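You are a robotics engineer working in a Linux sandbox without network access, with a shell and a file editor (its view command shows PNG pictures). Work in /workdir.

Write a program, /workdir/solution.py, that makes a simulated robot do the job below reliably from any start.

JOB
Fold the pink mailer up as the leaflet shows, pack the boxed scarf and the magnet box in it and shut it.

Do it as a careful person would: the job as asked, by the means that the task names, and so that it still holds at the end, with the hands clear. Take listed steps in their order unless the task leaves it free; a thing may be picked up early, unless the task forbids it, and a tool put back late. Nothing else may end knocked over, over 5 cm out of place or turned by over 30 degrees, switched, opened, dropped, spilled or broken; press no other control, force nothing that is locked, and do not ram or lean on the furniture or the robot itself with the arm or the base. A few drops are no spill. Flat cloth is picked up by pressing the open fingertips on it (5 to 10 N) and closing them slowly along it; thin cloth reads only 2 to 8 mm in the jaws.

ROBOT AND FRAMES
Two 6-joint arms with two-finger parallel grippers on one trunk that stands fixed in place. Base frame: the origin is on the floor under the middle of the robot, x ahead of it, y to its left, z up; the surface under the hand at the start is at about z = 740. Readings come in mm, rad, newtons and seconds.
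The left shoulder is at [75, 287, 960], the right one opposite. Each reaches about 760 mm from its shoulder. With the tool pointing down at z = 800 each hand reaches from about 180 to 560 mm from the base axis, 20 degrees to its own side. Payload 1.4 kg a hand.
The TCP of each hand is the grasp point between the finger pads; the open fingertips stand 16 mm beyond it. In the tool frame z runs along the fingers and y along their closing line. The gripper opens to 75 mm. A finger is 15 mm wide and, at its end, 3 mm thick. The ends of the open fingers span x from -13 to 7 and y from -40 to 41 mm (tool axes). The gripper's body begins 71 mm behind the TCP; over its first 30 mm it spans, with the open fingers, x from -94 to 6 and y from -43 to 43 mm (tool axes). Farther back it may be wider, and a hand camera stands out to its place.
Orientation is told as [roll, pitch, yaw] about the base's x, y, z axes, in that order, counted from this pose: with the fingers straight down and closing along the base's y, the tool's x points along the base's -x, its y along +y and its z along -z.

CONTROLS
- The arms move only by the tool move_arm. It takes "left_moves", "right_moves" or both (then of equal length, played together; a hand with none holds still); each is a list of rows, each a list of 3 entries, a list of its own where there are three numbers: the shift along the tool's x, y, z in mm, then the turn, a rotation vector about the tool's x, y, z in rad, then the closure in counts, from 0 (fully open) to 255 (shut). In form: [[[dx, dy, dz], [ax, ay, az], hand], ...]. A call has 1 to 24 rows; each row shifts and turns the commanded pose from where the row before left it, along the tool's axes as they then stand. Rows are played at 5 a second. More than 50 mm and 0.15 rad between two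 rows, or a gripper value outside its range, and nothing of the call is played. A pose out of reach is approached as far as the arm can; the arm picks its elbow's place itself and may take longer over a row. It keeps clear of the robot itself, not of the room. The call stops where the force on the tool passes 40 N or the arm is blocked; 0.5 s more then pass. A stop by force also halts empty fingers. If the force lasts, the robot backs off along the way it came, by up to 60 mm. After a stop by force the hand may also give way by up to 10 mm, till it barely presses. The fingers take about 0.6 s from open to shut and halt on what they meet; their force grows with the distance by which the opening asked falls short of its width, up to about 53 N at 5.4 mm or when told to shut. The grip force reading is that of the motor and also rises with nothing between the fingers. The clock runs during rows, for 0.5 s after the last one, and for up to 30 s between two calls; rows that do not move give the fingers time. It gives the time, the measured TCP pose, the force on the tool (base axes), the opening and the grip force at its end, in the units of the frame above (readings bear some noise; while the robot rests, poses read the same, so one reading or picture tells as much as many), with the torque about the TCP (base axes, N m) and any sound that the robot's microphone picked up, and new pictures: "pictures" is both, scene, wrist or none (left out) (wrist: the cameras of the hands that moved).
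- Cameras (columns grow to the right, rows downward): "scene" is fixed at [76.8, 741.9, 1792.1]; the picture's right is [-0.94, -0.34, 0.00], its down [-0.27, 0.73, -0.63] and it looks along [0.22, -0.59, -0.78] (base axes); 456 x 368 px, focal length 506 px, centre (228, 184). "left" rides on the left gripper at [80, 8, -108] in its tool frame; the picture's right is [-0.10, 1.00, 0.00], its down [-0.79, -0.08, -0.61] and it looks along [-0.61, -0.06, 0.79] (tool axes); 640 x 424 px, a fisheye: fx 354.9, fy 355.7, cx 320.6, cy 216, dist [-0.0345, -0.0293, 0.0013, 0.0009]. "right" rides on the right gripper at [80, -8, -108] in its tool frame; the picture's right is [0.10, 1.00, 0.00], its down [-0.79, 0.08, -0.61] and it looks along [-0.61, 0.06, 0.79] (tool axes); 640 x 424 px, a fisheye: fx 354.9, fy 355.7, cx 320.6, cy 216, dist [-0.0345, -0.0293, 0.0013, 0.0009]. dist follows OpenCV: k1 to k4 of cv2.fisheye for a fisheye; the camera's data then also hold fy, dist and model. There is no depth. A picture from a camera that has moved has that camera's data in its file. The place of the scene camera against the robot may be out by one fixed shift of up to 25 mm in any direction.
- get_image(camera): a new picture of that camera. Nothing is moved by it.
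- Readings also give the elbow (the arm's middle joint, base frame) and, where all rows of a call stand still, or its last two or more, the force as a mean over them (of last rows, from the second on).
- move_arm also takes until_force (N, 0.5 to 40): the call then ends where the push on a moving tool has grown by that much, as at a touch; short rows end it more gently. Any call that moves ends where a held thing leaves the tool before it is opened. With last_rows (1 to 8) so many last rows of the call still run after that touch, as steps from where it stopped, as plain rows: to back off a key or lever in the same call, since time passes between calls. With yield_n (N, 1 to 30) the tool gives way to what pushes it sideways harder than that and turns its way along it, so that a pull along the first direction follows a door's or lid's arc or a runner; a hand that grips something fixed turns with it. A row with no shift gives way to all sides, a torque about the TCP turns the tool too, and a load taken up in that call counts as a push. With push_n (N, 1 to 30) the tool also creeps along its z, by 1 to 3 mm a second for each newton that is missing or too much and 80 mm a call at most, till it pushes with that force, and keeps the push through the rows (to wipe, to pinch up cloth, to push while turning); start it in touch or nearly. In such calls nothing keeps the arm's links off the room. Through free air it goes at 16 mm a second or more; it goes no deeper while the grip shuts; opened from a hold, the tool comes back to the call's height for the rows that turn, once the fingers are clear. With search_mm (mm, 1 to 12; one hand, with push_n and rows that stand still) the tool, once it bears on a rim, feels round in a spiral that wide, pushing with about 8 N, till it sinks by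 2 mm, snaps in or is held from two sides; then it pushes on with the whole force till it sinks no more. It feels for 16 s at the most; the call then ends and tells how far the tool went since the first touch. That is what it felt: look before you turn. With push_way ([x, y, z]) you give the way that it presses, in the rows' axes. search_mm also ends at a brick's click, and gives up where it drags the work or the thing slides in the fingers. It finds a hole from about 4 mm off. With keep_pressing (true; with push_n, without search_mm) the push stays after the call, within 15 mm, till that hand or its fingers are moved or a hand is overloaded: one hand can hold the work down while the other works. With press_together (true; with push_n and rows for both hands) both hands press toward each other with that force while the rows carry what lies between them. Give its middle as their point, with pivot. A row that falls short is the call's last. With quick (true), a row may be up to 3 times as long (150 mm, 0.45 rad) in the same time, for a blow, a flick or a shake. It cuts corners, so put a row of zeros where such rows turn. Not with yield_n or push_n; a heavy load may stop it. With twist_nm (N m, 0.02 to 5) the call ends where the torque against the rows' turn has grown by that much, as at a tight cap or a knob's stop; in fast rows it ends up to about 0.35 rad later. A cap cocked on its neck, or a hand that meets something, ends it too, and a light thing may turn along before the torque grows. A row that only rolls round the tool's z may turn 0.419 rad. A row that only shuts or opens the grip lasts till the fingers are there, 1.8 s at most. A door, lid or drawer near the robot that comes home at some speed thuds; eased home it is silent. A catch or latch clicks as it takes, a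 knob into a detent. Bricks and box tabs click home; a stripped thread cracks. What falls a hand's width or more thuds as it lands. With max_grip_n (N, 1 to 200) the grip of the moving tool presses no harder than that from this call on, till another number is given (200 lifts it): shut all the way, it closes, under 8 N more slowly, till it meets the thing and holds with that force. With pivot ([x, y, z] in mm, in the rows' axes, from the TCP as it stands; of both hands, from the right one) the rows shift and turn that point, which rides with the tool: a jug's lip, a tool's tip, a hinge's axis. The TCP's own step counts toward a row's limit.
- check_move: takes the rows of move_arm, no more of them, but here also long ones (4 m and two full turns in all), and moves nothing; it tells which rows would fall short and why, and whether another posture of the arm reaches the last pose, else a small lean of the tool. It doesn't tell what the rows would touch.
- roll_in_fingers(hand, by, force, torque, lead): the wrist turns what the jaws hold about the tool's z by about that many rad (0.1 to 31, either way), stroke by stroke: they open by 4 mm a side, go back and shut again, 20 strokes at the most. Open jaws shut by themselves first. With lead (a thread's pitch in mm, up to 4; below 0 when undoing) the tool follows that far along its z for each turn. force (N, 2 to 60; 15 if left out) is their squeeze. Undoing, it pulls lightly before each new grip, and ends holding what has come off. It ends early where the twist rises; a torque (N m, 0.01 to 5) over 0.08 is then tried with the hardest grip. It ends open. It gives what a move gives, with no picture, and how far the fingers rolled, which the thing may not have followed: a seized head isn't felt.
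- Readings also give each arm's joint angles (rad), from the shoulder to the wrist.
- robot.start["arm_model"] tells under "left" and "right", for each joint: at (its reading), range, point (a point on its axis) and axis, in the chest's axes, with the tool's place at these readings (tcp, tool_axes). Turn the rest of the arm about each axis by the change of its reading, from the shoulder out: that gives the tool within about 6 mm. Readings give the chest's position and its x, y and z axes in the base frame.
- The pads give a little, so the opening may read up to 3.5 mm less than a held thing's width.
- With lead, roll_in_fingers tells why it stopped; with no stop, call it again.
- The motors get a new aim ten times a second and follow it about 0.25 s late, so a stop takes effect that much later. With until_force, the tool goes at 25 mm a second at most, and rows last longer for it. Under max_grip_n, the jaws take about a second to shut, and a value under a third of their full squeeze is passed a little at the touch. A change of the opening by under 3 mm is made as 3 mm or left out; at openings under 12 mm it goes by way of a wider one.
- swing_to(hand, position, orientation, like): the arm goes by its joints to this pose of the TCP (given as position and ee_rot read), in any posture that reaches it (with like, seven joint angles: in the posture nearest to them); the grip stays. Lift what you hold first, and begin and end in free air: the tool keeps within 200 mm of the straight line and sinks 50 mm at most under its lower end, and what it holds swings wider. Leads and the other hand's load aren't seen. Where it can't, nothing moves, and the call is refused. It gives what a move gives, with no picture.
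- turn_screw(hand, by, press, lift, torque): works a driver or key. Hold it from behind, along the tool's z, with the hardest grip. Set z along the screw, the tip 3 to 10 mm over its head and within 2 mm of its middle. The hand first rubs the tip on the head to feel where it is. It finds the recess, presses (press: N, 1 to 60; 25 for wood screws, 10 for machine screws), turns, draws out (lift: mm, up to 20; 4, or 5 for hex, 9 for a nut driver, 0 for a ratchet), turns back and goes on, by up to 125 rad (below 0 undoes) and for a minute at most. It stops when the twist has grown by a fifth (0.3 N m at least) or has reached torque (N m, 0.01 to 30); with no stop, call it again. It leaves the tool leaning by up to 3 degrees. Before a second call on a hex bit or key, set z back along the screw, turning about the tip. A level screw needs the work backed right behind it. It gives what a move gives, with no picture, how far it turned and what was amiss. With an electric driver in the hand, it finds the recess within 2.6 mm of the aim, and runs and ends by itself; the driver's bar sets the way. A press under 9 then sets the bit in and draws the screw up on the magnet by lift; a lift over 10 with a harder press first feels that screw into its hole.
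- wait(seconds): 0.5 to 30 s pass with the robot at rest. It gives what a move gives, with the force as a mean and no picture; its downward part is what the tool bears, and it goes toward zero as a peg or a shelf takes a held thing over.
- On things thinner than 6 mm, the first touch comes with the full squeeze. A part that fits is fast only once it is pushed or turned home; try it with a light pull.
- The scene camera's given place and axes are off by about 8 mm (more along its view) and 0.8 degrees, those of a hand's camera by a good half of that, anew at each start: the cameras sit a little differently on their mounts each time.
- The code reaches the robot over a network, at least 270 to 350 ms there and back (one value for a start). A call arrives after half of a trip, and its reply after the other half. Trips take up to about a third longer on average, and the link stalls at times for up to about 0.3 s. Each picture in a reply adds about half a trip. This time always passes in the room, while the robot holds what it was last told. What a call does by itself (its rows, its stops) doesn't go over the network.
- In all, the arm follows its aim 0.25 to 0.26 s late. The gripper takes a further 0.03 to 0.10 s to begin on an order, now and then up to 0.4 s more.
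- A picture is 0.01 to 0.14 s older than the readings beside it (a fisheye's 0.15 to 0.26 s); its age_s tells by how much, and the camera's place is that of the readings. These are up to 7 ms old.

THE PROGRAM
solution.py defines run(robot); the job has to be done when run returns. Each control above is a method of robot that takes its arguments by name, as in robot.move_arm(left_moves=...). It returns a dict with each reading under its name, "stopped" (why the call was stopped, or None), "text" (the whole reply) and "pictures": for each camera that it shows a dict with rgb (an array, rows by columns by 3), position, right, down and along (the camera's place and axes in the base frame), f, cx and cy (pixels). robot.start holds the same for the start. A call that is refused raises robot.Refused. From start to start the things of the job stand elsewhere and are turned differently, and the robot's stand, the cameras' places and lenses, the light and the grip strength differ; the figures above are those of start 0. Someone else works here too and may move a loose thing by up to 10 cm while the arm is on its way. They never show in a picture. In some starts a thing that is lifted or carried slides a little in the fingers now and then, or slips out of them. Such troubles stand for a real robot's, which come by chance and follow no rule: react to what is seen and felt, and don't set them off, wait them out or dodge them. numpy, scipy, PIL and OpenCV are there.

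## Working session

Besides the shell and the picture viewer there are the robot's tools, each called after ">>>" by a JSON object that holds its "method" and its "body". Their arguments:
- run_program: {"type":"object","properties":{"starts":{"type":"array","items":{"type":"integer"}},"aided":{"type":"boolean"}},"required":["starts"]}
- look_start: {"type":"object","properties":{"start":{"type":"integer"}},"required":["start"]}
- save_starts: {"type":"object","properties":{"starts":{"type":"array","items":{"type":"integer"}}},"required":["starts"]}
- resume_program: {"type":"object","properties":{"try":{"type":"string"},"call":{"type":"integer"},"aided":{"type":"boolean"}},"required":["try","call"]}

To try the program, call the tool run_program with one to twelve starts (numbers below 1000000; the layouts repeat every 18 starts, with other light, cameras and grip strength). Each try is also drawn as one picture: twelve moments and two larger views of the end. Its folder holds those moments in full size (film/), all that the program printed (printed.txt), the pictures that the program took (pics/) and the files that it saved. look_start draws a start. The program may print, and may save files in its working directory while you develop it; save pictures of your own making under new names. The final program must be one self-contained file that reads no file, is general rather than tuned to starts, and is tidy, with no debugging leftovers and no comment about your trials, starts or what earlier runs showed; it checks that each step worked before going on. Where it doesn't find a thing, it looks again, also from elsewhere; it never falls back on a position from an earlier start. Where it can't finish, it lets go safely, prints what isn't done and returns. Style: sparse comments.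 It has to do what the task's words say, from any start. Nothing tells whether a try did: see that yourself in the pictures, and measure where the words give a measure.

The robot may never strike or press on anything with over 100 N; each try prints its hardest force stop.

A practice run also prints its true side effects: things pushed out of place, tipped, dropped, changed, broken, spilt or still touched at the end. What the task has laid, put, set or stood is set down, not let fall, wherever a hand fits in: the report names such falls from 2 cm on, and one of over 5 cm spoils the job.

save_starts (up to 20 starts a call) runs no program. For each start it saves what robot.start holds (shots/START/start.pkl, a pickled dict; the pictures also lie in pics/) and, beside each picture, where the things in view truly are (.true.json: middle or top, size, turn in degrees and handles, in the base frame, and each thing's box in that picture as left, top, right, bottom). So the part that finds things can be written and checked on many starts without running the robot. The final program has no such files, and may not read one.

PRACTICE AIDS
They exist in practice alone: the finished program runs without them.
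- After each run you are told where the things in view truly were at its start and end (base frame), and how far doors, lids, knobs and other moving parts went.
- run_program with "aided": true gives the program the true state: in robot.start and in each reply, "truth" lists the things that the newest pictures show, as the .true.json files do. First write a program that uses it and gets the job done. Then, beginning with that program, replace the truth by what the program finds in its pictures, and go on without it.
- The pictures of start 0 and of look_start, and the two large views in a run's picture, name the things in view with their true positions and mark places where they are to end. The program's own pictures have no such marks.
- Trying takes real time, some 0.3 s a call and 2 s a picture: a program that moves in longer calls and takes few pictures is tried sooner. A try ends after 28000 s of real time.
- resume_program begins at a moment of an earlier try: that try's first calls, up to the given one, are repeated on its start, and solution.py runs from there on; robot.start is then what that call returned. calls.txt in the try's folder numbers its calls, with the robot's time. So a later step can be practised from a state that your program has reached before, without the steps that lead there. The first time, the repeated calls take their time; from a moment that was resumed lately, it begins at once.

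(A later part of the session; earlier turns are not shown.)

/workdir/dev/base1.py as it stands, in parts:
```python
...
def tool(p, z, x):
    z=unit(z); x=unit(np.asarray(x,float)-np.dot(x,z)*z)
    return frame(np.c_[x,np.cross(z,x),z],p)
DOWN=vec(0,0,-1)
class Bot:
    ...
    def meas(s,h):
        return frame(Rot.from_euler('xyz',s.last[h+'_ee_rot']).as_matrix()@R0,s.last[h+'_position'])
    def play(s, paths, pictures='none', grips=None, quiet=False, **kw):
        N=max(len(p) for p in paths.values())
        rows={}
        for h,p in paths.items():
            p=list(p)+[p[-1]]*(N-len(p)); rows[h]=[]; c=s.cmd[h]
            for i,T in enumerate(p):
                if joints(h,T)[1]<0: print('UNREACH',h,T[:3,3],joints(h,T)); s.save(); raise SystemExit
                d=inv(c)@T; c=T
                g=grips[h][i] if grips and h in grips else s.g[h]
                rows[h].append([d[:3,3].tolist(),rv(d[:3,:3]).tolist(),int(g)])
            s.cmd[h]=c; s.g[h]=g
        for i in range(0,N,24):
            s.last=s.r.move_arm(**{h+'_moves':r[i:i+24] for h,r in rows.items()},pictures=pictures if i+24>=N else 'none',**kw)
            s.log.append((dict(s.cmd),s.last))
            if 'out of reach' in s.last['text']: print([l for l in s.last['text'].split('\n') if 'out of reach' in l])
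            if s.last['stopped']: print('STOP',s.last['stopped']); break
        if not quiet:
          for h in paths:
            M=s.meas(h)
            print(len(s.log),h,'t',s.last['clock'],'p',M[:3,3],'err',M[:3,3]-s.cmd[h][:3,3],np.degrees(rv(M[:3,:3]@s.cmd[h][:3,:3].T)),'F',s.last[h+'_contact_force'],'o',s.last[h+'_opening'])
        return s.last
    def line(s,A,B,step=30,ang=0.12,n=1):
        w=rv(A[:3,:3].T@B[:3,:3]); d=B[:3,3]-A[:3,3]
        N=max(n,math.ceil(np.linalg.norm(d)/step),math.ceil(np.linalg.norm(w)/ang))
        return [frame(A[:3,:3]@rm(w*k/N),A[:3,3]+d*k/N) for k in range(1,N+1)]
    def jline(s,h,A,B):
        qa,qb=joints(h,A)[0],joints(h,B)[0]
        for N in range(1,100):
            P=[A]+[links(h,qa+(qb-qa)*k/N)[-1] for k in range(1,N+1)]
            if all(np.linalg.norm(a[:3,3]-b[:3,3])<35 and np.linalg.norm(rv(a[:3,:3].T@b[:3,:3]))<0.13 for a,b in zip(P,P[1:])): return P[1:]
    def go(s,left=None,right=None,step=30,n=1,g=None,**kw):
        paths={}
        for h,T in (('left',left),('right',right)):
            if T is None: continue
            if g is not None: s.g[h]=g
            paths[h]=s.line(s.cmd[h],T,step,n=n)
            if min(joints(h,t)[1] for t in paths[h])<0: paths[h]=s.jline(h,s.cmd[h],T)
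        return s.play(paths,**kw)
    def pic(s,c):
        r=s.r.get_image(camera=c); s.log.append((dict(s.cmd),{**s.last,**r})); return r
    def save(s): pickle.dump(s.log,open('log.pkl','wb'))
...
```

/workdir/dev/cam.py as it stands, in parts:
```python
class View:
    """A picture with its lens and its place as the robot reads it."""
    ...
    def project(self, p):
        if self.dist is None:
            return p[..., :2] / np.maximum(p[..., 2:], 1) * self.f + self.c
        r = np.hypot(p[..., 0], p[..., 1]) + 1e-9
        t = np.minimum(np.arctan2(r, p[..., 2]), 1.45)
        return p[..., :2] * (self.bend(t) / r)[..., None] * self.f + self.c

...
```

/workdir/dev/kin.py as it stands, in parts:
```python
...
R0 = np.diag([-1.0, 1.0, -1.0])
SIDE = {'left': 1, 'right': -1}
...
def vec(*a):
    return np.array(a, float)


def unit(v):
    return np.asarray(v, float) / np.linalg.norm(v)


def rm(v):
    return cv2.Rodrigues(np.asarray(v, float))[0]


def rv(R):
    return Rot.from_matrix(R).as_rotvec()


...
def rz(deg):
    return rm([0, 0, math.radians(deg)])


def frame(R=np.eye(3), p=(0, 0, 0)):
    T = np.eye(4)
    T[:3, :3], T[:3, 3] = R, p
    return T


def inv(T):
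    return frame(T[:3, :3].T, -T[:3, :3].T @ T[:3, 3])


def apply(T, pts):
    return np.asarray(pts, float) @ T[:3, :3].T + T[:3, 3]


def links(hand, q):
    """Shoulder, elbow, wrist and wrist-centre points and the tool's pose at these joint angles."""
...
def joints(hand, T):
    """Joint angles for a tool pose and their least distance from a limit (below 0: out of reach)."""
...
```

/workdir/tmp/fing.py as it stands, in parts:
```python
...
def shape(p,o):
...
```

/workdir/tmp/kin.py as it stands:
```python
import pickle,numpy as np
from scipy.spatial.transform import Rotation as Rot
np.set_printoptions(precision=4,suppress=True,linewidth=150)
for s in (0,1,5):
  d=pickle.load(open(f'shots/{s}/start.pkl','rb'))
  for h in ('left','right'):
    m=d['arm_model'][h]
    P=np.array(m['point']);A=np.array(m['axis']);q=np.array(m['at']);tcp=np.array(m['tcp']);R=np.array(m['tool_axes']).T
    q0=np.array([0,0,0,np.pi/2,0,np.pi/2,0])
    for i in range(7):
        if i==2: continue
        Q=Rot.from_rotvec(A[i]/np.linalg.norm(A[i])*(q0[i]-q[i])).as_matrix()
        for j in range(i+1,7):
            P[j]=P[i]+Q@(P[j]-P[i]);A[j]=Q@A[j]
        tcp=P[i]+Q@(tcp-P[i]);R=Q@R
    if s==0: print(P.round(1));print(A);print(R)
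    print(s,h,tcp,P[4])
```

```bash
cd /workdir; cat > dev/model.py <<'EOF'


# The mailer's die line in its own frame: origin under the middle of the floor panel, x toward the lid.
CARD = 2.7
TABLE = 740.0
WALL_X, WALL_Y, WALL_H, TOP_W, INNER_H = 54.0, 88.0, 61.3, 7.0, 58.4
EAR_Y, WING_Y, LID_L, TUCK_L = 85.3, 77.5, 104.4, 54.3


def die_line():
    """name: (parent, point on the crease, crease axis, outline); a third number 1 starts a cut edge."""
    notch = [(-114.3 + 10.5 * math.sin(a), -10.5 * math.cos(a), 1) for a in np.linspace(0, math.pi, 7)]
    corner = [(259, 71.6, 1), (266.5, 67.3, 1), (272, 61, 1), (274, 55, 1)]
    panels = {
        'floor': (None, (0, 0), (1, 0), [(-54, -88, 0), (54, -88, 0), (54, 88, 0), (-54, 88, 0)]),
        'front': ('floor', (-54, 0), (0, 1),
                  [(-54, -85.3, 0), (-54, 85.3, 0), (-114.3, 85.3, 1)] + notch[::-1] + [(-114.3, -85.3, 0)]),
        'back': ('floor', (54, 0), (0, -1), [(54, -85.3, 0), (115.3, -85.3, 0), (115.3, 85.3, 0), (54, 85.3, 0)]),
        'lid': ('back', (115.3, 0), (0, -1), [(115.3, -77.5, 0), (219.7, -77.5, 0), (219.7, 77.5, 0), (115.3, 77.5, 0)]),
        'tuck': ('lid', (219.7, 0), (0, -1),
                 [(219.7, -72.3, 1)] + [(x, -y, c) for x, y, c in corner] + corner[::-1] + [(219.7, 72.3, 0)])}
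    half = {
        'fear': ('front', 85.3, [(-57, 85.3, 1), (-57, 130.5, 1), (-61, 134.5, 1), (-96.5, 134.5, 1), (-110.8, 110, 1),
                                 (-112.5, 85.3, 0)]),
        'bear': ('back', 85.3, [(57, 85.3, 1), (57, 130.5, 1), (61, 134.5, 1), (97.2, 134.5, 1), (111.3, 110, 1),
                                (112.8, 85.3, 0)]),
        'outer': ('floor', 88, [(-55.3, 88, 1), (-55.3, 149.3, 0), (55.3, 149.3, 1), (55.3, 88, 0)]),
        'top': ('outer', 149.3, [(-51.4, 149.3, 1), (-51.1, 156.3, 0), (51.1, 156.3, 1), (51.4, 149.3, 0)]),
        'inner': ('top', 156.3, [(-51.1, 156.3, 1), (-48.3, 214.7, 1), (-39, 214.7, 0), (-17, 214.7, 1), (17, 214.7, 0),
                                 (39, 214.7, 1), (48.3, 214.7, 1), (51.1, 156.3, 0)]),
        'wing': ('lid', 77.5, [(117.3, 77.5, 0), (119.7, 88.3, 1), (125.2, 98.6, 1), (136, 110.5, 1), (149.4, 121, 1),
                               (161.8, 128.7, 1), (194.5, 128.7, 1), (212.6, 77.5, 0)])}
    for s in (1, -1):
        for name, (parent, y, outline) in half.items():
            panels[part(name, s)] = (part(parent, s) if parent in half else parent, (0, s * y), (s, 0),
                                     [(a, s * b, c) for a, b, c in outline])
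    return panels


def part(name, s):
    return name + ('L' if s > 0 else 'R')


PANELS = die_line()
CREASES = [n for n in PANELS if n != 'floor']


def fold(angles):
    """Each panel's move from the flat blank to these crease angles (degrees)."""
    out = {'floor': np.eye(4)}
    for name in CREASES:
        parent, at, axis, _ = PANELS[name]
        R, p = rm(vec(*axis, 0) * math.radians(angles.get(name, 0))), vec(*at, CARD / 2)
        out[name] = out[parent] @ frame(R, p - R @ p)
    return out


def edge_samples(pitch=4.0):
    """Points along the cut edges with their outward normals, by panel."""
    out = {}
    for name, (_, _, _, outline) in PANELS.items():
        loops = [(np.array(outline, float), 1)]
        if name == 'floor':
            loops = [(vec((17.6 * a, 79.3 * b, 1), (38.9 * a, 79.3 * b, 1), (38.9 * a, 83.5 * b, 1),
                          (17.6 * a, 83.5 * b, 1)), -1) for a in (1, -1) for b in (1, -1)]
        rows = []
        for loop, sense in loops:
            nxt = np.roll(loop, -1, 0)
            sense *= np.sign((loop[:, 0] * nxt[:, 1] - loop[:, 1] * nxt[:, 0]).sum())
            for a, b in zip(loop, nxt):
                d = b[:2] - a[:2]
                n = max(1, round(np.linalg.norm(d) / pitch))
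                if a[2]:
                    rows += [[*(a[:2] + d * (k + .5) / n), *(unit([d[1], -d[0]]) * sense)] for k in range(n)]
        if rows:
            out[name] = np.array(rows)
    return out
EOF
cat > dev/track0.py <<'EOF'


EDGES = edge_samples()
FINGER = [9.1, 1.44, -15.2, 6.0, -52, 21.4, -2.9, -32.8, 10.75, 0.15, -0.9, 0.55, 21.6]
def nominal(h):
    s=SIDE[h]; a=unit([-.6088,-.0596*s,.7911]); r=unit([-.0975*s,.9952,0]); r=unit(r-a*(r@a))
    return frame(np.c_[r,np.cross(a,r),a],[80,7.8*s+1,-107.5])
def finger_edges(o):
    x0,t0,z1,t1,z2,t2,x1,x2,zt,y2,y0,bias,t3=FINGER
    out=[]
    for s in (1,-1):
        V=np.array([[x0,t3,-58],[x0,t2,z2],[x0,t1,z1],[x0,t0,zt],[x0,y0,zt],[x1,y0,zt],[x2,y2,-25]]); V[:,1]=(V[:,1]+o/2)*s
        for i,n in ((0,3),(1,14),(2,10),(3,1),(4,4),(5,14)):
            if i>=4 and o<30: continue
            for t in (np.arange(n)+1)/(n+1): out.append(np.r_[V[i]+t*(V[i+1]-V[i]),unit(V[i+1]-V[i])*s])
    return np.array(out)
def strip(img,a,n,u):
    P=(a[:,None]+n[:,None]*u[:,None]).astype('float32')
    return cv2.remap(img,P[...,0],P[...,1],cv2.INTER_LINEAR)
def mount(h,shots):
    from scipy.optimize import least_squares
    C=nominal(h); x=np.zeros(6)
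    def cam(x): return frame(rm(x[:3]*.002)@C[:3,:3],C[:3,3]+x[3:])
    def proj(v,S,x):
        Ci=inv(cam(x)); a=v.project(apply(Ci,S[:,:3])); t=v.project(apply(Ci,S[:,:3]+S[:,3:]))-a
        t/=np.linalg.norm(t,axis=1)[:,None]; n=np.c_[-t[:,1],t[:,0]]; return a+n*FINGER[11],n
    D=[(v,finger_edges(o),cv2.GaussianBlur(v.rgb.astype('float32'),(0,0),.7)) for v,o in shots]
    for R in (26,14,8,5,3):
        H=[]
        for v,S,img in D:
            a,n=proj(v,S,x); u=np.arange(-R,R+.01,.25); g=strip(img,a,n,u); d=g[:,6:]-g[:,:-6]
            sc=np.linalg.norm(d,axis=-1)*(d.sum(-1)>0); H.append((a+n*u[3:-3][sc.argmax(1)][:,None],n,sc.max(1)>20))
        f=lambda x:np.concatenate([((proj(v,S,x)[0]-b)*n).sum(1)*ok for (v,S,_),(b,n,ok) in zip(D,H)]+[x*.25])
        x=least_squares(f,x,loss='soft_l1',f_scale=R/8).x
    return cam(x)
def pinkness(v):
    im=cv2.GaussianBlur(v.rgb.astype('float32'),(0,0),.6); return im[...,0]-im[...,1]
def hidden(eye,P,F,own):
    hid=np.zeros(len(P),bool)
    for name,(_,_,_,ol) in PANELS.items():
        Ti=inv(F[name]); e=apply(Ti,eye)-[0,0,CARD/2]; Q=apply(Ti,P)-[0,0,CARD/2]
        t=e[2]/(e[2]-Q[:,2]+1e-9); X=e[:2]+(Q[:,:2]-e[:2])*t[:,None]
        c=(t>0)&(t<.99)&(own!=name)
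        poly=np.array(ol)[:,:2]; a,b=poly,np.roll(poly,-1,0)
        cross=((a[:,1]>X[:,None,1])!=(b[:,1]>X[:,None,1]))&(X[:,None,0]<a[:,0]+(X[:,None,1]-a[:,1])*(b[:,0]-a[:,0])/(b[:,1]-a[:,1]+1e-12))
        hid|=c&(cross.sum(1)%2==1)
    return hid
def fit(v,C,angles={},only=None,reach=(30,16,8,4,3)):
    """camera pose in the mailer frame"""
    img=pinkness(v); F=fold(angles); C0=C.copy()
    P=[];N=[];own=[]
    for name,E in EDGES.items():
        if only is not None and name not in only: continue
        up=apply(inv(F[name]),C[:3,3])[2]>CARD/2
        P.append(apply(F[name],np.c_[E[:,:2],np.full(len(E),CARD*up)])); N.append(np.c_[E[:,2:],E[:,0]*0]@F[name][:3,:3].T); own+=[name]*len(E)
    P=np.vstack(P);N=np.vstack(N);own=np.array(own)
    ok=~hidden(C[:3,3],P,F,own); P,N=P[ok],N[ok]
    dark=cv2.dilate(cv2.morphologyEx((v.rgb.max(-1)<85).astype('uint8'),cv2.MORPH_OPEN,np.ones((7,7))),np.ones((7,7))).astype('float32')
    def upd(C,x): return frame(rm(x[:3]*.003)@C[:3,:3],C[:3,3]+x[3:])
    for R in reach:
      for rep in range(2):
        Ci=inv(C); a=v.project(apply(Ci,P)); nn=v.project(apply(Ci,P+N))-a
        F3=np.cross(N,P-C[:3,3]); 
        t=v.project(apply(Ci,P+np.cross(N,[0,0,1.])+1e-6))-a; t/=np.linalg.norm(t,axis=1)[:,None]+1e-9
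        n=np.c_[-t[:,1],t[:,0]]; n*=np.sign((n*nn).sum(1))[:,None]
        u=np.arange(-R,R+.01,.5); g=strip(img,a,n,u); d=g[:,:-4]-g[:,4:]
        d=d*(strip(dark,a,n,u)[:,2:-2]<.1); sc=d*(1-.5*(u[2:-2]/R)**2)
        j=np.clip(sc.argmax(1),1,d.shape[1]-2); i=np.arange(len(a))
        sub=np.clip((d[i,j+1]-d[i,j-1])/(2*(2*d[i,j]-d[i,j+1]-d[i,j-1])+1e-6),-.5,.5)
        b=a+n*(u[2:-2][j]+sub*.5)[:,None]; H,W=img.shape
        ok=(d[i,j]>14)&(b[:,0]>4)&(b[:,0]<W-4)&(b[:,1]>4)&(b[:,1]<H-4)
        res=lambda C:((v.project(apply(inv(C),P[ok]))-b[ok])*n[ok]).sum(1)
        for k in range(4):
            r=res(C); J=np.array([(res(upd(C,e*.01))-r)/.01 for e in np.eye(6)]).T
            w=1/(1+(r/(R/6))**2); e=np.r_[rv(C[:3,:3]@C0[:3,:3].T)/.003,C[:3,3]-C0[:3,3]]; L=.002*R*R/9
            C=upd(C,np.linalg.solve(J.T@(J*w[:,None])+L*np.eye(6),-J.T@(r*w)-L*e))
    r=res(C); return C,int((abs(r)<1).sum()),int(ok.sum())
def draw(v,C,angles={}):
    im=cv2.resize(v.rgb[...,::-1],None,fx=2,fy=2,interpolation=cv2.INTER_CUBIC); F=fold(angles)
    for name,(_,_,_,ol) in PANELS.items():
        ol=np.array(ol,float)[:,:2]; Q=np.concatenate([np.linspace(a,b,8) for a,b in zip(ol,np.roll(ol,-1,0))])
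        up=apply(inv(F[name]),C[:3,3])[2]>CARD/2
        px=v.project(apply(inv(C)@F[name],np.c_[Q,np.full(len(Q),CARD*up)]))*2+.5
        cv2.polylines(im,[(px*16).astype('int32')],True,(255,0,0),1,cv2.LINE_AA,4)
    return im
EOF
cat > dev/hdr.py <<'EOF'
import os
_d='/workdir/dev/'
exec(''.join(open(_d+f+'.py').read() for f in ('kin','cam','model','base1','track0')))
def tcp(r,h): return frame(Rot.from_euler('xyz',r[h+'_ee_rot']).as_matrix()@R0,r[h+'_position'])
def rect(v,T,xr,yr,z,s):
    X,Y=np.meshgrid(np.arange(xr[1],xr[0],-1/s),np.arange(yr[1],yr[0],-1/s),indexing='ij')
    px=v.project(apply(inv(T),np.stack([X,Y,X*0+z],-1))).astype('float32')
    return cv2.remap(v.rgb,px[...,0],px[...,1],cv2.INTER_CUBIC)
def jac(h,q):
    T=links(h,q)[-1]; J=np.zeros((6,6))
    for i in range(6):
        U=links(h,q+np.eye(6)[i]*1e-5)[-1]; J[:3,i]=(U[:3,3]-T[:3,3])/1e-5; J[3:,i]=rv(U[:3,:3]@T[:3,:3].T)/1e-5
    return J
EOF
cat > tmp/t.py <<'EOF'
exec(open('dev/hdr.py').read())
import time
L=pickle.load(open('runs/003_start2/log.pkl','rb'))
M=frame(p=[381,-30,740])
for i,C in pickle.load(open('tmp/poses003.pkl','rb')):
    v=View(L[i][1]['pictures']['left']); t=time.time()
    U,a,b=fit(v,inv(M)@v.pose,reach=(50,30,16,8,4,3)); print(i,a,b,U[:3,3]-C[:3,3],np.degrees(rv(U[:3,:3]@C[:3,:3].T)),round(time.time()-t,2))
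EOF
python3 tmp/t.py
```

```text
1 283 291 [-0.3  0.  -0.1] [-0. -0.  0.] 0.09
2 193 193 [ 0.4  0.7 -0.5] [-0.1  0.1 -0.1] 0.07
3 292 298 [-0.5 -0.2 -0.9] [ 0.  -0.1  0. ] 0.08
4 268 272 [ 0.4 -0.2  0.3] [0.1 0.1 0.1] 0.09
5 192 194 [-0.1 -0.1 -0.1] [0. 0. 0.] 0.07
6 117 117 [-0.7 -0.9  0.1] [ 0.2 -0.   0.1] 0.07
7 300 313 [-0.2  0.2 -0.5] [-0. -0. -0.] 0.09
8 254 265 [-0.4  0.7 -0.8] [-0.1 -0.1  0. ] 0.07
9 214 216 [-0.7  0.  -0.5] [-0.  -0.1  0. ] 0.08
10 304 311 [ 0.2 -0.1 -0.3] [ 0.  0. -0.] 0.08
12 297 309 [-0.1 -0.9 -0.2] [ 0.2 -0.   0. ] 0.08
13 322 326 [-0.6 -0.2 -0.3] [ 0.1 -0.1  0. ] 0.08
```

```bash
cd /workdir; cat > dev/exp.py <<'EOF'
TIP=vec(3,0,11)
def pose(tip,z,x,at=TIP):
    T=tool([0,0,0],z,x); T[:3,3]=np.array(tip,float)-T[:3,:3]@at; return T
def tilt(fx,fy): return unit([math.tan(math.radians(fx)),math.tan(math.radians(fy)),-1])
class X(Bot):
    def __init__(s,robot,state=None):
        super().__init__(robot); s.dq={h:np.zeros(6) for h in SIDE}; s.C={h:nominal(h) for h in SIDE}; s.ang={}
        for t in robot.start.get('truth',[]):
            if t['name']=='pink mailer': s.M=frame(rz(t['yaw']+90),[*t['centre'][:2],740])
        if state: s.__dict__.update(pickle.loads(state))
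    def q(s,h): return joints(h,s.meas(h))[0]
    def true(s,h): return inv(s.M)@links(h,s.q(h)+s.dq[h])[-1]
    def want(s,h): return inv(s.M)@links(h,joints(h,s.cmd[h])[0]+s.dq[h])[-1]
    def conv(s,h,T): return links(h,joints(h,s.M@T)[0]-s.dq[h])[-1]
    def look(s,h,only=None,reach=(30,16,8,4,3),pic=None):
        v=View(pic or s.pic(h)['pictures'][h]); s.truth()
        C,a,b=fit(v,s.true(h)@s.C[h],s.ang,only,reach); U=C@inv(s.C[h]); before=apply(s.true(h),TIP)
        if a>25: s.dq[h]=joints(h,s.M@U)[0]-s.q(h)
        print('  look',len(s.log),h,a,b,'tip',apply(U,TIP),'was',before,'dq',np.degrees(s.dq[h]))
        s.log[-1][1]['fit']=(h,C,s.C[h],s.M,dict(s.ang))
        cv2.imwrite(f'fit{len(s.log):03d}{h[0]}.jpg',draw(v,C,s.ang)); return v
    def truth(s):
        r=s.log[-1][1]; o={}
        N={'front wall':'front','back wall':'back','lid':'lid','tuck flap':'tuck'}
        for a,b in (('left','L'),('right','R')): N.update({a+' '+k:v+b for k,v in (('front ear','fear'),('back ear','bear'),('outer wall','outer'),('wall top','top'),('inner wall','inner'),('lid wing','wing'))})
        for t in r.get('truth',[]):
            if 'now' in t: s.ang[N[t['name'][12:]]]=t['now']
            if t['name']=='pink mailer': s.M=frame(rz(t['yaw']+90),[*t['centre'][:2],740]); o=(t['centre'],t['yaw'],t['tilt'])
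        print('    truth',{k:v for k,v in s.ang.items() if abs(v)>.6},o)
    def to(s,left=None,right=None,**kw):
        r=s.go(left=None if left is None else s.conv('left',left),right=None if right is None else s.conv('right',right),**kw); return r
    def along(s,h,Ts,**kw):
        P=[];c=s.cmd[h]
        for T in Ts: U=s.conv(h,T); P+=s.line(c,U); c=U
        return s.play({h:P},**kw)
    def calib(s):
        P={h:pose([-30,70*SIDE[h],110],tilt(10,-15*SIDE[h]),[-1,0,0]) for h in SIDE}
        P={h:pose([-30,110*SIDE[h],110],tilt(10,-15*SIDE[h]),[-1,0,0]) for h in SIDE}
        r1=s.to(**P,pictures='wrist',g=0); r2=s.to(**P,g=255,n=5,pictures='wrist')
        for h in SIDE:
            s.C[h]=mount(h,[(View(r['pictures'][h]),r[h+'_opening']) for r in (r1,r2)]); print(h,'mount',s.C[h][:3,3])
            s.look(h,reach=(50,30,16,8,4,3),pic=r2['pictures'][h])
    def state(s):
        pickle.dump({k:getattr(s,k) for k in ('dq','C','M','ang','cmd','g')},open(f'state{len(s.log)}.pkl','wb'))
EOF
cat > dev/e3.py <<'EOF'
def run(robot):
    b=X(robot)
    try: main(b)
    finally: b.save()
def main(b):
    b.calib()
    R=lambda z: pose([25,-55,z],tilt(10,25),[-1,0,0])
    b.to(right=R(20),left=pose([-125,50,60],tilt(30,0),[0,1,0])); b.look('right')
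    b.to(right=R(8),n=2); b.look('right')
    b.to(right=R(-4),n=4); b.look('right')
    b.to(right=R(-8),n=2); b.look('right')
    F=lambda x,z: pose([x,50,z],tilt(30,0),[0,1,0])
    b.to(left=F(-125,15)); b.look('left')
    b.to(left=F(-125,-3),n=4); b.look('left')
    b.state()
    b.to(left=F(-106,-2),n=5); b.look('left')
    arc=lambda a,r: F(-54-r*math.cos(math.radians(a)),r*math.sin(math.radians(a)))
    b.along('left',[arc(a,52) for a in (3,6,9,12,15,18)]); b.look('left')
    b.along('left',[arc(a,50) for a in range(25,61,5)]); b.look('left')
    for top in (60,95,125,150):
        b.along('left',[arc(a,45) for a in range(top-30,top+1,10)],pictures='both'); b.truth()
        b.along('left',[arc(a,45) for a in range(top-10,max(top-80,5),-10)],pictures='both'); b.truth()
        b.last=b.r.wait(seconds=3); b.look('left')
EOF
cat > mk.sh <<'EOF'
cd /workdir/dev; cat kin.py cam.py model.py base1.py track0.py exp.py $1.py > ../solution.py
EOF
sh mk.sh e3
```

```text
(no output)
```

>>> {"method": "run_program", "body": {"starts": [2], "aided": true}}

```text
start 2: the program ran to its end; ended at 63 s after 36 calls; force stops 1, the hardest at 40 N; side effects: mailer is still touched; picture: runs/004_start2/film.png
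truly, at the start (base frame, mm): pink mailer middle [381.0, -30.0, 741.0], turned -90.0 degrees; boxed scarf middle [441.0, 331.0, 749.0], turned -101.0 degrees; pink mailer inside top [385.0, -30.0, 743.0], turned -90.0 degrees; magnet box middle [411.0, -353.0, 748.0], turned -110.0 degrees; pink mailer right front ear middle [298.0, -139.0, 741.0], turned to -0.0 degrees (shut 90.0, open 0.0); pink mailer left front ear middle [298.0, 79.0, 741.0], turned to -0.0 degrees (shut 90.0, open 0.0); pink mailer left wall top middle [381.0, 123.0, 741.0], turned to 0.0 degrees (shut 90.0, open 0.0); pink mailer left inner wall middle [381.0, 156.0, 741.0], turned to 0.0 degrees (shut 90.0, open 0.0); pink mailer left outer wall middle [381.0, 89.0, 741.0], turned to -0.0 degrees (shut 90.0, open 0.0); pink mailer right outer wall middle [381.0, -149.0, 741.0], turned to -0.0 degrees (shut 90.0, open 0.0); pink mailer right wall top middle [381.0, -183.0, 741.0], turned to 0.0 degrees (shut 90.0, open 0.0); pink mailer right inner wall middle [381.0, -216.0, 741.0], turned to 0.0 degrees (shut 90.0, open 0.0); pink mailer front wall middle [297.0, -30.0, 741.0], turned to 0.0 degrees (shut 90.0, open 0.0); pink mailer left back ear middle [464.0, 79.0, 741.0], turned to 0.0 degrees (shut 90.0, open 0.0); pink mailer right back ear middle [464.0, -139.0, 741.0], turned to 0.0 degrees (shut 90.0, open 0.0); pink mailer back wall middle [466.0, -30.0, 741.0], turned to -0.0 degrees (shut 90.0, open 0.0)
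truly, at the end (base frame, mm): pink mailer middle [382.0, -20.0, 741.0], turned -90.0 degrees; boxed scarf middle [441.0, 331.0, 749.0], turned -101.0 degrees; pink mailer inside top [386.0, -20.0, 743.0], turned -90.0 degrees; magnet box middle [411.0, -353.0, 748.0], turned -110.0 degrees; pink mailer right outer wall middle [382.0, -139.0, 742.0], turned to 0.0 degrees (shut 90.0, open 0.0); pink mailer right back ear middle [465.0, -129.0, 742.0], turned to 0.0 degrees (shut 90.0, open 0.0); pink mailer back wall middle [467.0, -20.0, 742.0], turned to 0.0 degrees (shut 90.0, open 0.0); pink mailer right wall top middle [381.0, -173.0, 742.0], turned to 0.0 degrees (shut 90.0, open 0.0); pink mailer front wall middle [298.0, -20.0, 742.0], turned to 0.2 degrees (shut 90.0, open 0.0); pink mailer right front ear middle [299.0, -129.0, 742.0], turned to 0.0 degrees (shut 90.0, open 0.0); pink mailer left front ear middle [299.0, 89.0, 742.0], turned to -0.0 degrees (shut 90.0, open 0.0); pink mailer right inner wall middle [381.0, -206.0, 742.0], turned to 0.0 degrees (shut 90.0, open 0.0); pink mailer left outer wall middle [382.0, 99.0, 742.0], turned to 0.3 degrees (shut 90.0, open 0.0); pink mailer right lid wing middle [549.0, -120.0, 742.0], turned to 0.0 degrees (shut 90.0, open 0.0); pink mailer lid middle [549.0, -21.0, 742.0], turned to -0.0 degrees (shut 90.0, open 0.0); pink mailer left wall top middle [382.0, 133.0, 742.0], turned to -0.0 degrees (shut 90.0, open 0.0)
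truly, parts that move: pink mailer right front ear turns from 90 (shut) to 0 (open) degrees: -0 at the start, -0 to -0 on the way, 0 at the end; pink mailer left front ear turns from 90 (shut) to 0 (open) degrees: -0 at the start, -0 to -0 on the way, -0 at the end; pink mailer left wall top turns from 90 (shut) to 0 (open) degrees: 0 at the start, 0 to 0 on the way, -0 at the end; pink mailer left inner wall turns from 90 (shut) to 0 (open) degrees: 0 at the start, 0 to 0 on the way, 0 at the end; pink mailer left outer wall turns from 90 (shut) to 0 (open) degrees: -0 at the start, -0 to 0.4 on the way, 0.3 at the end; pink mailer right outer wall turns from 90 (shut) to 0 (open) degrees: -0 at the start, -0 to -0 on the way, 0 at the end; pink mailer right wall top turns from 90 (shut) to 0 (open) degrees: 0 at the start, 0 to 0 on the way, 0 at the end; pink mailer right inner wall turns from 90 (shut) to 0 (open) degrees: 0 at the start, 0 to 0 on the way, 0 at the end
 50. ] [0.2 0.4 0.9] F [-1.9, 2.4, 1.5] o 0.0
    truth {} ([382.0, -20.0, 741.0], -90.0, 0)
  look 16 left 249 251 tip [-103.1   49.    48.2] was [-102.5   51.1   48.5] dq [-1.6  1.9 -1.   1.2  1.8 -0.9]
17 left t 23.6 p [266.1  14.6 818. ] err [ 4.  -0.7 47.9] [-0.3  0.   0.8] F [-1.3, 0.1, -3.6] o 0.0
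    truth {} ([382.0, -20.0, 741.0], -90.0, 0)
  look 18 left 236 238 tip [-100.4   49.5   63.6] was [-99.2  48.5  64.3] dq [-1.5  2.  -1.   1.6  1.8 -0.8]
19 left t 26.6 p [292.2  14.3 846.5] err [ 4.2  0.3 48.1] [-0.3  0.2  1. ] F [-1.1, -0.2, -3.8] o 0.0
    truth {} ([382.0, -20.0, 741.0], -90.0, 0)
  look 20 left 225 227 tip [-76.1  48.2  91.5] was [-74.5  49.6  91.7] dq [-1.2  2.1 -1.2  1.8  1.8 -0.5]
21 left t 28.8 p [296.5  16.6 841.2] err [ 4.2  1.5 46.7] [-0.5  0.2  0.9] F [-0.8, 0.1, -4.3] o 0.0
    truth {} ([382.0, -20.0, 741.0], -90.0, 0)
22 left t 30.9 p [272.8  17.  813.4] err [ 2.4  2.  50.2] [ 0.1  0.9 -0.2] F [0.5, 0.7, 2.1] o 0.0
    truth {} ([382.0, -20.0, 741.0], -90.0, 0)
    truth {} ([382.0, -20.0, 741.0], -90.0, 0)
  look 23 left 228 231 tip [-92.4  51.4  59.7] was [-95.4  49.8  58.6] dq [-1.8  1.9 -1.2  1.7  1.7 -0.8]
24 left t 37.6 p [320.7  13.2 850.5] err [ 4.7  0.6 50.6] [-0.5 -0.1  0.9] F [-2.3, 5.3, 0.4] o 0.0
    truth {} ([382.0, -20.0, 741.0], -90.0, 0)
25 left t 40.1 p [272.3  14.6 823.3] err [ 1.6  0.8 50. ] [ 0.3  1.1 -0.2] F [1.0, 0.5, 2.4] o 0.0
    truth {} ([382.0, -20.0, 741.0], -90.0, 0)
    truth {} ([382.0, -20.0, 741.0], -90.0, 0)
  look 26 left 231 233 tip [-93.3  49.6  68.9] was [-92.9  49.7  69.2] dq [-1.7  1.9 -1.1  1.6  1.7 -0.7]
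27 left t 46.6 p [340.9  15.1 843.9] err [ 2.2  3.4 51.1] [0.1 0.7 1. ] F [-3.0, 4.1, 1.2] o 0.0
    truth {} ([382.0, -20.0, 741.0], -90.0, 0)
28 left t 49.2 p [289.1  14.5 838.5] err [ 2.9  0.8 47. ] [ 0.3  1.4 -0.2] F [2.5, -3.8, -0.6] o 0.0
    truth {} ([382.0, -20.0, 741.0], -90.0, 0)
    truth {} ([382.0, -20.0, 741.0], -90.0, 0)
  look 29 left 231 234 tip [-77.9  49.9  82.8] was [-76.9  50.4  83.8] dq [-1.6  2.1 -1.2  1.6  1.7 -0.5]
30 left t 55.7 p [354.6  15.9 830.4] err [ 1.3  4.4 50.2] [0.2 0.5 1.2] F [-3.4, 4.0, 0.8] o 0.0
    truth {} ([382.0, -20.0, 741.0], -90.0, 0)
31 left t 58.3 p [309.6  10.7 848.1] err [ 4.2 -2.9 47.7] [-0.6  0.8 -0.3] F [3.4, -4.2, -2.9] o 0.0
    truth {} ([382.0, -20.0, 741.0], -90.0, 0)
    truth {} ([382.0, -20.0, 741.0], -90.0, 0)
  look 32 left 209 212 tip [-58.   45.5  92.8] was [-57.5  46.4  92.2] dq [-1.4  2.2 -1.3  1.8  1.7 -0.3]
```

```bash
cd /workdir; head -c 4500 runs/004*/printed.txt
```

```text
1 left t 1.9 p [346.2  89.1 861.9] err [-5.9  6.2  0.9] [ 1.5  1.2 -0.3] F [-1.2, -1.4, 2.2] o 75.1
1 right t 1.9 p [ 344.6 -147.   861.6] err [-7.5 -4.1  0.6] [-1.3  1.5 -0.6] F [0.0, -0.3, 1.8] o 75.1
2 left t 4.7 p [351.9  84.9 861.8] err [-0.2  2.   0.8] [ 0.3 -0.2 -0.2] F [-1.5, 0.8, 1.3] o 0.0
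2 right t 4.7 p [ 349.6 -143.3  861.5] err [-2.5 -0.4  0.5] [-0.3  0.2 -0.4] F [-0.2, -0.7, 2.0] o 0.0
left mount [  81.    10.9 -111.4]
    truth {} ([381.0, -30.0, 741.0], -90.0, 0)
  look 2 left 317 328 tip [-27.3 119.4 105.1] was [-30.2 112.  110.8] dq [-0.3  2.5 -2.7  3.3  2.1  0.7]
right mount [  81.6   -6.4 -115. ]
    truth {} ([381.0, -30.0, 741.0], -90.0, 0)
  look 2 right 330 337 tip [ -31.4 -111.   109.6] was [ -32.5 -110.4  110.5] dq [ 0.5 -0.6  0.8 -1.1  1.4  0.6]
3 left t 9.4 p [241.2  12.7 809.7] err [-3.7 -0.5 -1.3] [-0.4  1.1  0.8] F [-0.7, 0.6, 2.6] o 0.0
3 right t 9.4 p [406.3 -92.2 768.7] err [-0.3 -2.  -1.8] [-0.6 -0.   0.1] F [-3.4, -1.6, 2.9] o 0.0
    truth {} ([381.0, -30.0, 741.0], -90.0, 0)
  look 4 right 275 284 tip [ 25.1 -58.5  17.5] was [ 24.8 -57.1  18.2] dq [ 0.3 -0.5  0.8 -1.2  1.4  0.4]
5 right t 11.2 p [405.1 -91.  759.6] err [-1.1 -2.2  0.5] [-0.7  0.   0.4] F [0.5, -1.0, 3.4] o 0.0
    truth {} ([381.0, -30.0, 741.0], -90.0, 0)
  look 6 right 254 265 tip [ 25.1 -58.2   8.6] was [ 23.9 -57.3   8.4] dq [ 0.1 -0.5  0.8 -1.3  1.4  0.4]
7 right t 13.4 p [405.  -86.8 755.8] err [0.  1.2 8.9] [1.  0.2 0.2] F [-0.8, -8.1, 19.2] o 0.0
    truth {} ([381.0, -25.0, 741.0], -90.0, 0)
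  look 8 right 242 250 tip [ 25.2 -58.2   7. ] was [ 24.9 -58.6   4.9] dq [ 0.  -0.8  0.9 -1.2  1.   0.3]
STOP stopped in row 2 (right hand): the force on the tool passed its limit at 40 N (the readings are from after the stop); the commanded pose is now the measured one
9 right t 15.3 p [406.7 -78.7 760.1] err [ 2.1  4.7 19.4] [4.  0.4 0.1] F [0.5, -0.6, 5.6] o 9.7
    truth {} ([382.0, -20.0, 741.0], -90.0, 0)
  look 10 right 238 246 tip [ 25.4 -54.7   9.7] was [ 25.9 -54.6  11.5] dq [ 0.1 -0.4  0.5 -0.9  1.1  0.1]
["left hand out of reach, approached as far as the arm can: row 1 (row 1: the arm would meet the robot's body; short by 13.0 mm and 0.0 rad)"]
11 left t 16.9 p [242.6  16.  801.6] err [-3.6 -6.7 34.3] [0.2 0.7 0.5] F [-0.4, 0.5, 2.5] o 0.0
    truth {} ([382.0, -20.0, 741.0], -90.0, 0)
  look 12 left 245 250 tip [-121.8   50.7   48.4] was [-128.5   42.9   50.4] dq [-1.8  1.7 -0.8  1.2  1.8 -1. ]
["left hand out of reach, approached as far as the arm can: row 1 (row 1: the arm would meet the robot's body; short by 4.0 mm and 0.0 rad)"]
13 left t 18.5 p [242.6  15.4 801.5] err [ 3.   1.  50.9] [-0.2  0.6  0.5] F [-0.7, -0.1, 3.1] o 0.0
    truth {} ([382.0, -20.0, 741.0], -90.0, 0)
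  look 14 left 245 250 tip [-121.8   50.7   48.3] was [-121.8   50.1   48.2] dq [-1.8  1.8 -0.9  1.4  1.8 -1.1]
15 left t 21.0 p [262.3  14.9 802. ] err [ 3.4  1.8 50. ] [0.2 0.4 0.9] F [-1.9, 2.4, 1.5] o 0.0
    truth {} ([382.0, -20.0, 741.0], -90.0, 0)
  look 16 left 249 251 tip [-103.1   49.    48.2] was [-102.5   51.1   48.5] dq [-1.6  1.9 -1.   1.2  1.8 -0.9]
17 left t 23.6 p [266.1  14.6 818. ] err [ 4.  -0.7 47.9] [-0.3  0.   0.8] F [-1.3, 0.1, -3.6] o 0.0
    truth {} ([382.0, -20.0, 741.0], -90.0, 0)
  look 18 left 236 238 tip [-100.4   49.5   63.6] was [-99.2  48.5  64.3] dq [-1.5  2.  -1.   1.6  1.8 -0.8]
19 left t 26.6 p [292.2  14.3 846.5] err [ 4.2  0.3 48.1] [-0.3  0.2  1. ] F [-1.1, -0.2, -3.8] o 0.0
    truth {} ([382.0, -20.0, 741.0], -90.0, 0)
  look 20 left 225 227 tip [-76.1  48.2  91.5] was [-74.5  49.6  91.7] dq [-1.2  2.1 -1.2  1.8  1.8 -0.5]
21 left t 28.8 p [296.5  16.6 841.2] err [ 4.2  1.5 46.7] [-0.5  0.2  0.9] F [-0.8, 0.1, -4.3] o 0.0
    truth {} ([382.0, -20.0, 741.0], -90.0, 0)
22 left t 30.9 p [272.8  17.  813.4] err [ 2.4  2.  50.2] [ 0.1  0.9 -0.2] F [0.5, 0.7, 2.1] o 0.0
    truth {} ([382.0, -20.0, 741.0], -90.0, 0)
    truth {} ([382.0, -20.0, 741.0], -90.0, 0)
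  look 23 left 228 231 tip [-92.4  51.4  59.7] was [-95.4  49.8  58.6] dq [-1.8  1.9 -1.2  1.7  1.7 -0.8]
24 left t 37.6 p [320.7  13.2 850.5] err [ 4.7  0.6 50.6] [-0.5 -0.1  0.9] F [-2.3, 5.3, 0.4] o 0.0
    truth {} ([382.0, -20.0, 741.0], -90.0, 0)
25 left t 40.1 p [272.3  14.6 823.3] err [ 1.6  0.8 50. ] [ 0.3  1.1 -0.2] F [1.0, 0.5, 2.4] o 0.0
    truth {} ([382.0, -20.0, 741.0], -90.0, 0)
    truth {} ([382.0, -20.0, 741.0], -90.0, 0)
  look 26 left 231 233 tip [-93.3  49.6  68.9] was [-92.9  49.7  69.2] dq [-1.7  1.9 -1.1 
```

```bash
cd /workdir; cat > tmp/t.py <<'EOF'
exec(open('dev/hdr.py').read())
o=[]
for s,box in ((3,(120,40,380,368)),(10,(150,40,410,368)),(17,(0,40,260,368))):
    r=pickle.load(open(f'shots/{s}/start.pkl','rb')); v=View(r['pictures']['scene'])
    im=cv2.resize((255*(v.rgb[...,::-1]/255.)**.5).astype('uint8'),None,fx=2,fy=2,interpolation=cv2.INTER_CUBIC)
    B=np.array([[x,y,z] for x in (-80,130) for y in (-380,380) for z in (865,895)],float)
    px=v.project(apply(inv(v.pose),B))*2
    for i in range(8):
        for k in (1,2,4):
            if not i&k: cv2.line(im,tuple(px[i].astype(int)),tuple(px[i|k].astype(int)),(0,255,255),1)
    o.append(im[box[1]*2:box[3]*2,box[0]*2:box[2]*2])
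cv2.imwrite('tmp/a.png',np.hstack(o))
EOF
python3 tmp/t.py
```

```text
(no output)
```

View /workdir/tmp/a.png

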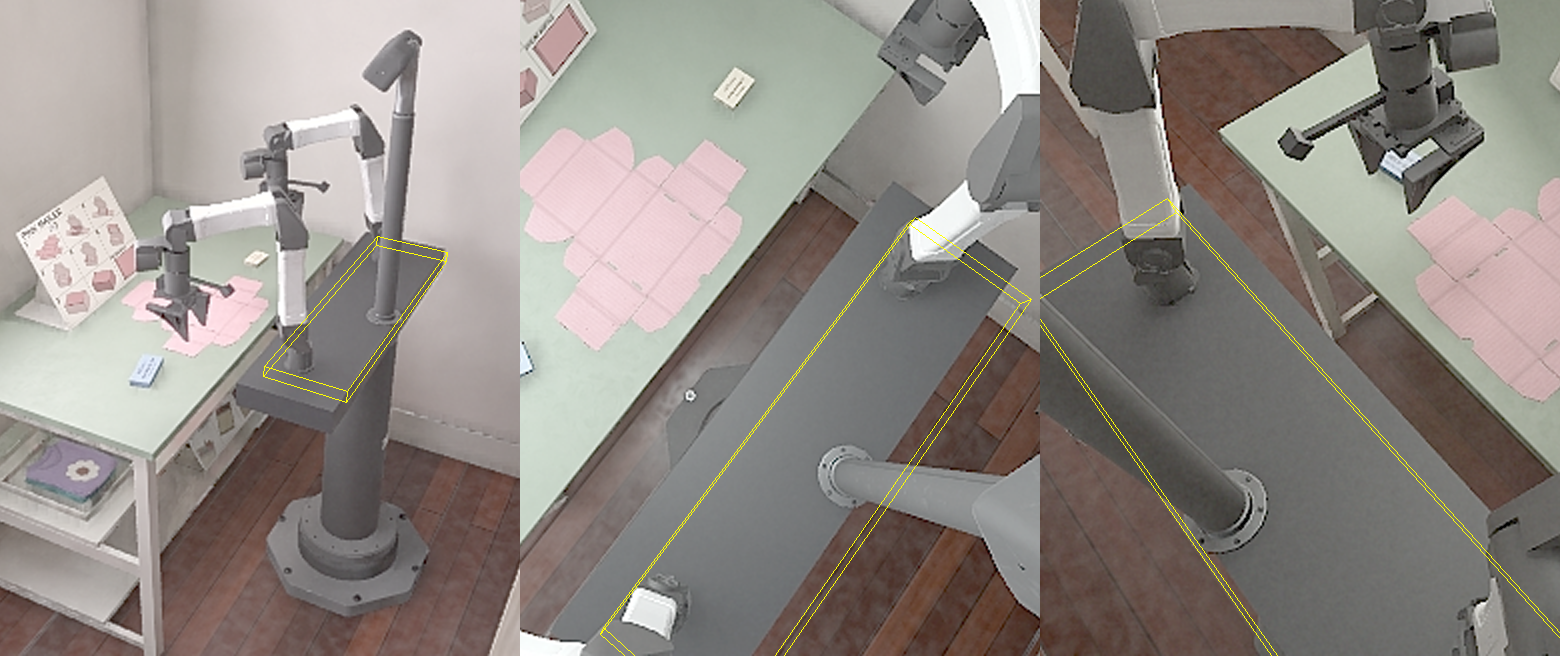

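```bash
cd /workdir; cat > tmp/t.py <<'EOF'
exec(open('dev/hdr.py').read())
np.set_printoptions(precision=2)
A=[];B=[]
for run,n in (('003_start2',99),('004_start2',8)):
  L=pickle.load(open(f'runs/{run}/log.pkl','rb'))
  for i,(c,r) in enumerate(L[:n]):
    if 'taken' in r: continue
    for h in SIDE:
        q=joints(h,tcp(r,h))[0]; qc=joints(h,c[h])[0]
        tau=jac(h,q).T@np.r_[np.array(r[h+'_contact_force'])/1000,r[h+'_wrist_torque']]
        if (h=='left' and i<14 and n==99) or (h=='right' and n==8): print(i,h,np.degrees(q-qc),tau)
        A.append(q-qc);B.append(tau)
A=np.array(A);B=np.array(B)
print([(round(np.polyfit(A[:,j],B[:,j],1)[0],1),round(np.corrcoef(A[:,j],B[:,j])[0,1],2)) for j in range(6)])
EOF
python3 tmp/t.py
```

```text
0 left [ 0.01  0.03 -0.04  0.01  0.    0.01] [ 0.14 -0.33 -0.5  -0.23 -0.12  0.02]
1 left [-0.02 -0.76  1.05 -0.45  0.07  0.81] [-0.03  1.14  2.26  1.97  0.11 -0.12]
2 left [-0.08 -0.41  0.2   1.3   0.53 -0.17] [-0.66 -1.11 -0.86 -0.31  0.22 -0.01]
3 left [-0.08  0.34 -0.52  0.2  -0.59  0.33] [ 0.14  0.   -1.12 -1.08 -0.13  0.08]
4 left [-0.02  0.45 -0.24  0.82 -0.39  0.5 ] [-0.09 -0.27 -1.49 -1.11 -0.06  0.18]
5 left [-0.03 -0.48  0.57 -0.06  0.39 -0.53] [ 0.4   0.44  1.7   1.46 -0.09 -0.12]
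6 left [ 0.06 -0.44  0.22  1.15  0.48 -0.41] [ 0.68  0.18  1.87  1.81 -0.21 -0.16]
7 left [-0.07  0.58 -0.79  0.04  1.31 -1.26] [-1.21 -0.44 -2.05 -1.75  0.18  0.31]
8 left [ 0.31 -0.14 -0.69  1.5  -0.44  0.53] [ 0.45 -0.9  -0.41  0.12 -0.46  0.04]
9 left [-0.01 -0.63  0.9   0.24  0.8  -0.7 ] [ 1.52  0.44  1.85  1.49 -0.42 -0.31]
10 left [ 0.13  0.34  0.13 -0.93 -0.85  0.1 ] [-0.78  0.05 -1.24 -1.04  0.28  0.14]
11 left [-0.86 -0.7   1.38 -1.14 -2.88  7.93] [-0.94  0.57  1.49  1.04 -0.    0.25]
12 left [-0.05 -0.37  0.64 -0.84 -0.89  1.48] [-1.96  0.58  2.12  1.59  0.33  0.38]
13 left [-0.03 -0.31  0.25  0.97 -0.83  0.39] [-1.09  0.47  1.95  1.58  0.33  0.31]
0 right [ 0.15 -0.44  0.13  2.07  0.86  0.52] [-0.14 -0.45 -0.31  0.08 -0.03  0.07]
1 right [ 0.19 -0.4   0.32  0.3   0.35  0.58] [-0.17 -0.49 -0.25  0.15 -0.03  0.01]
2 right [-0.02  0.14 -0.01  0.18  0.56 -0.31] [ 0.12 -0.35  0.9   0.79 -0.15  0.01]
4 right [ 0.01 -0.24 -0.03  0.75  0.51 -0.55] [-0.43 -1.21 -0.66 -0.03 -0.01  0.02]
6 right [-0.25 -1.16 -0.11  1.13 -1.13 -0.08] [-2.56 -6.43 -2.39  0.34 -0.41  0.02]
[(np.float64(58.1), np.float64(0.3)), (np.float64(49.8), np.float64(0.26)), (np.float64(91.9), np.float64(0.53)), (np.float64(-8.9), np.float64(-0.12)), (np.float64(2.6), np.float64(0.17)), (np.float64(1.6), np.float64(0.26))]
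```

```bash
cd /workdir; python3 - <<'EOF'
s=open('dev/base1.py').read()
s=s.replace("""            if 'out of reach' in s.last['text']: print([l for l in s.last['text'].split('\\n') if 'out of reach' in l])
            if s.last['stopped']: print('STOP',s.last['stopped']); break
""","""            extra=[l for l in s.last['text'].split('\\n') if not l.startswith(('clock','left_','right_','chest','left joints','right joints'))]
            if extra: print('   !',extra)
            if s.last['stopped'] or 'out of reach' in s.last['text'] or 'push_n' in kw:
                for h in paths: s.cmd[h]=s.meas(h)
                break
""")
open('dev/base1.py','w').write(s)
s=open('dev/exp.py').read()
s=s.replace("TIP=vec(3,0,11)","TIP=vec(3,0,14)")
s+="""    def press(s,h,n,rows=5,**kw):
        way=(s.true(h)[:3,:3].T@DOWN).tolist()
        return s.play({h:[s.cmd[h]]*rows},push_n=n,push_way=way,**kw)
"""
open('dev/exp.py','w').write(s)
EOF
cat > dev/e4.py <<'EOF'
def run(robot):
    b=X(robot)
    try: main(b)
    finally: b.save()
def probe(b,h,A,B):
    P=b.jline(h,b.cmd[h],A)[1::2]+[A]; P=P[-10:] if len(P)<=10 else P[::3]+[A]; n=len(P)
    P+=b.line(A,B,n=12,step=1000); rows=[];c=b.cmd[h]
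    for T in P: d=inv(c)@T;c=T; rows.append([d[:3,3].tolist(),rv(d[:3,:3]).tolist(),255])
    t=b.r.check_move(**{h+'_moves':rows})['text']; b.probes.append((h,P,n,t,dict(b.cmd)))
def main(b):
    b.calib(); b.probes=[]
    R=lambda z: pose([25,-55,z],tilt(10,15),[-1,0,0])
    b.to(right=R(15),left=pose([-125,50,60],tilt(30,0),[0,1,0])); b.look('right')
    b.press('right',5,keep_pressing=True); b.look('right')
    F=lambda x,z: pose([x,50,z],tilt(30,0),[0,1,0])
    b.to(left=F(-125,12)); b.look('left')
    b.press('left',2); b.look('left')
    b.state()
    z=apply(b.want('left'),TIP)[2]
    b.to(left=F(-108,z),n=5); b.look('left')
    arc=lambda a,r: F(-54-r*math.cos(math.radians(a)),z+r*math.sin(math.radians(a)))
    b.along('left',[arc(a,54) for a in (3,6,9,12,15,18)]); b.look('left')
    b.along('left',[arc(a,50) for a in range(25,61,5)]); b.look('left')
    for top in (60,95,125,150):
        b.along('left',[arc(a,45) for a in range(top-30,top+1,10)],pictures='both'); b.truth()
        b.along('left',[arc(a,45) for a in range(top-10,max(top-80,5),-10)]); b.truth()
        b.last=b.r.wait(seconds=3); b.look('left')
    b.to(left=pose([-100,150,120],tilt(10,0),[0,1,0]))
    rng=np.random.default_rng(0)
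    for k in range(40):
        z=tilt(rng.uniform(0,50),rng.uniform(-45,10)); a=rng.uniform(-.3,1.8); p=vec(400,rng.uniform(50,250),rng.uniform(760,830))
        A=tool(p,z,[-math.cos(a),math.sin(a),0]); B=A.copy(); B[0,3]=160
        if joints('left',A)[1]>0.05: probe(b,'left',A,B)
    pickle.dump(b.probes,open('probes.pkl','wb'))
EOF
sh mk.sh e4
```

```text
(no output)
```

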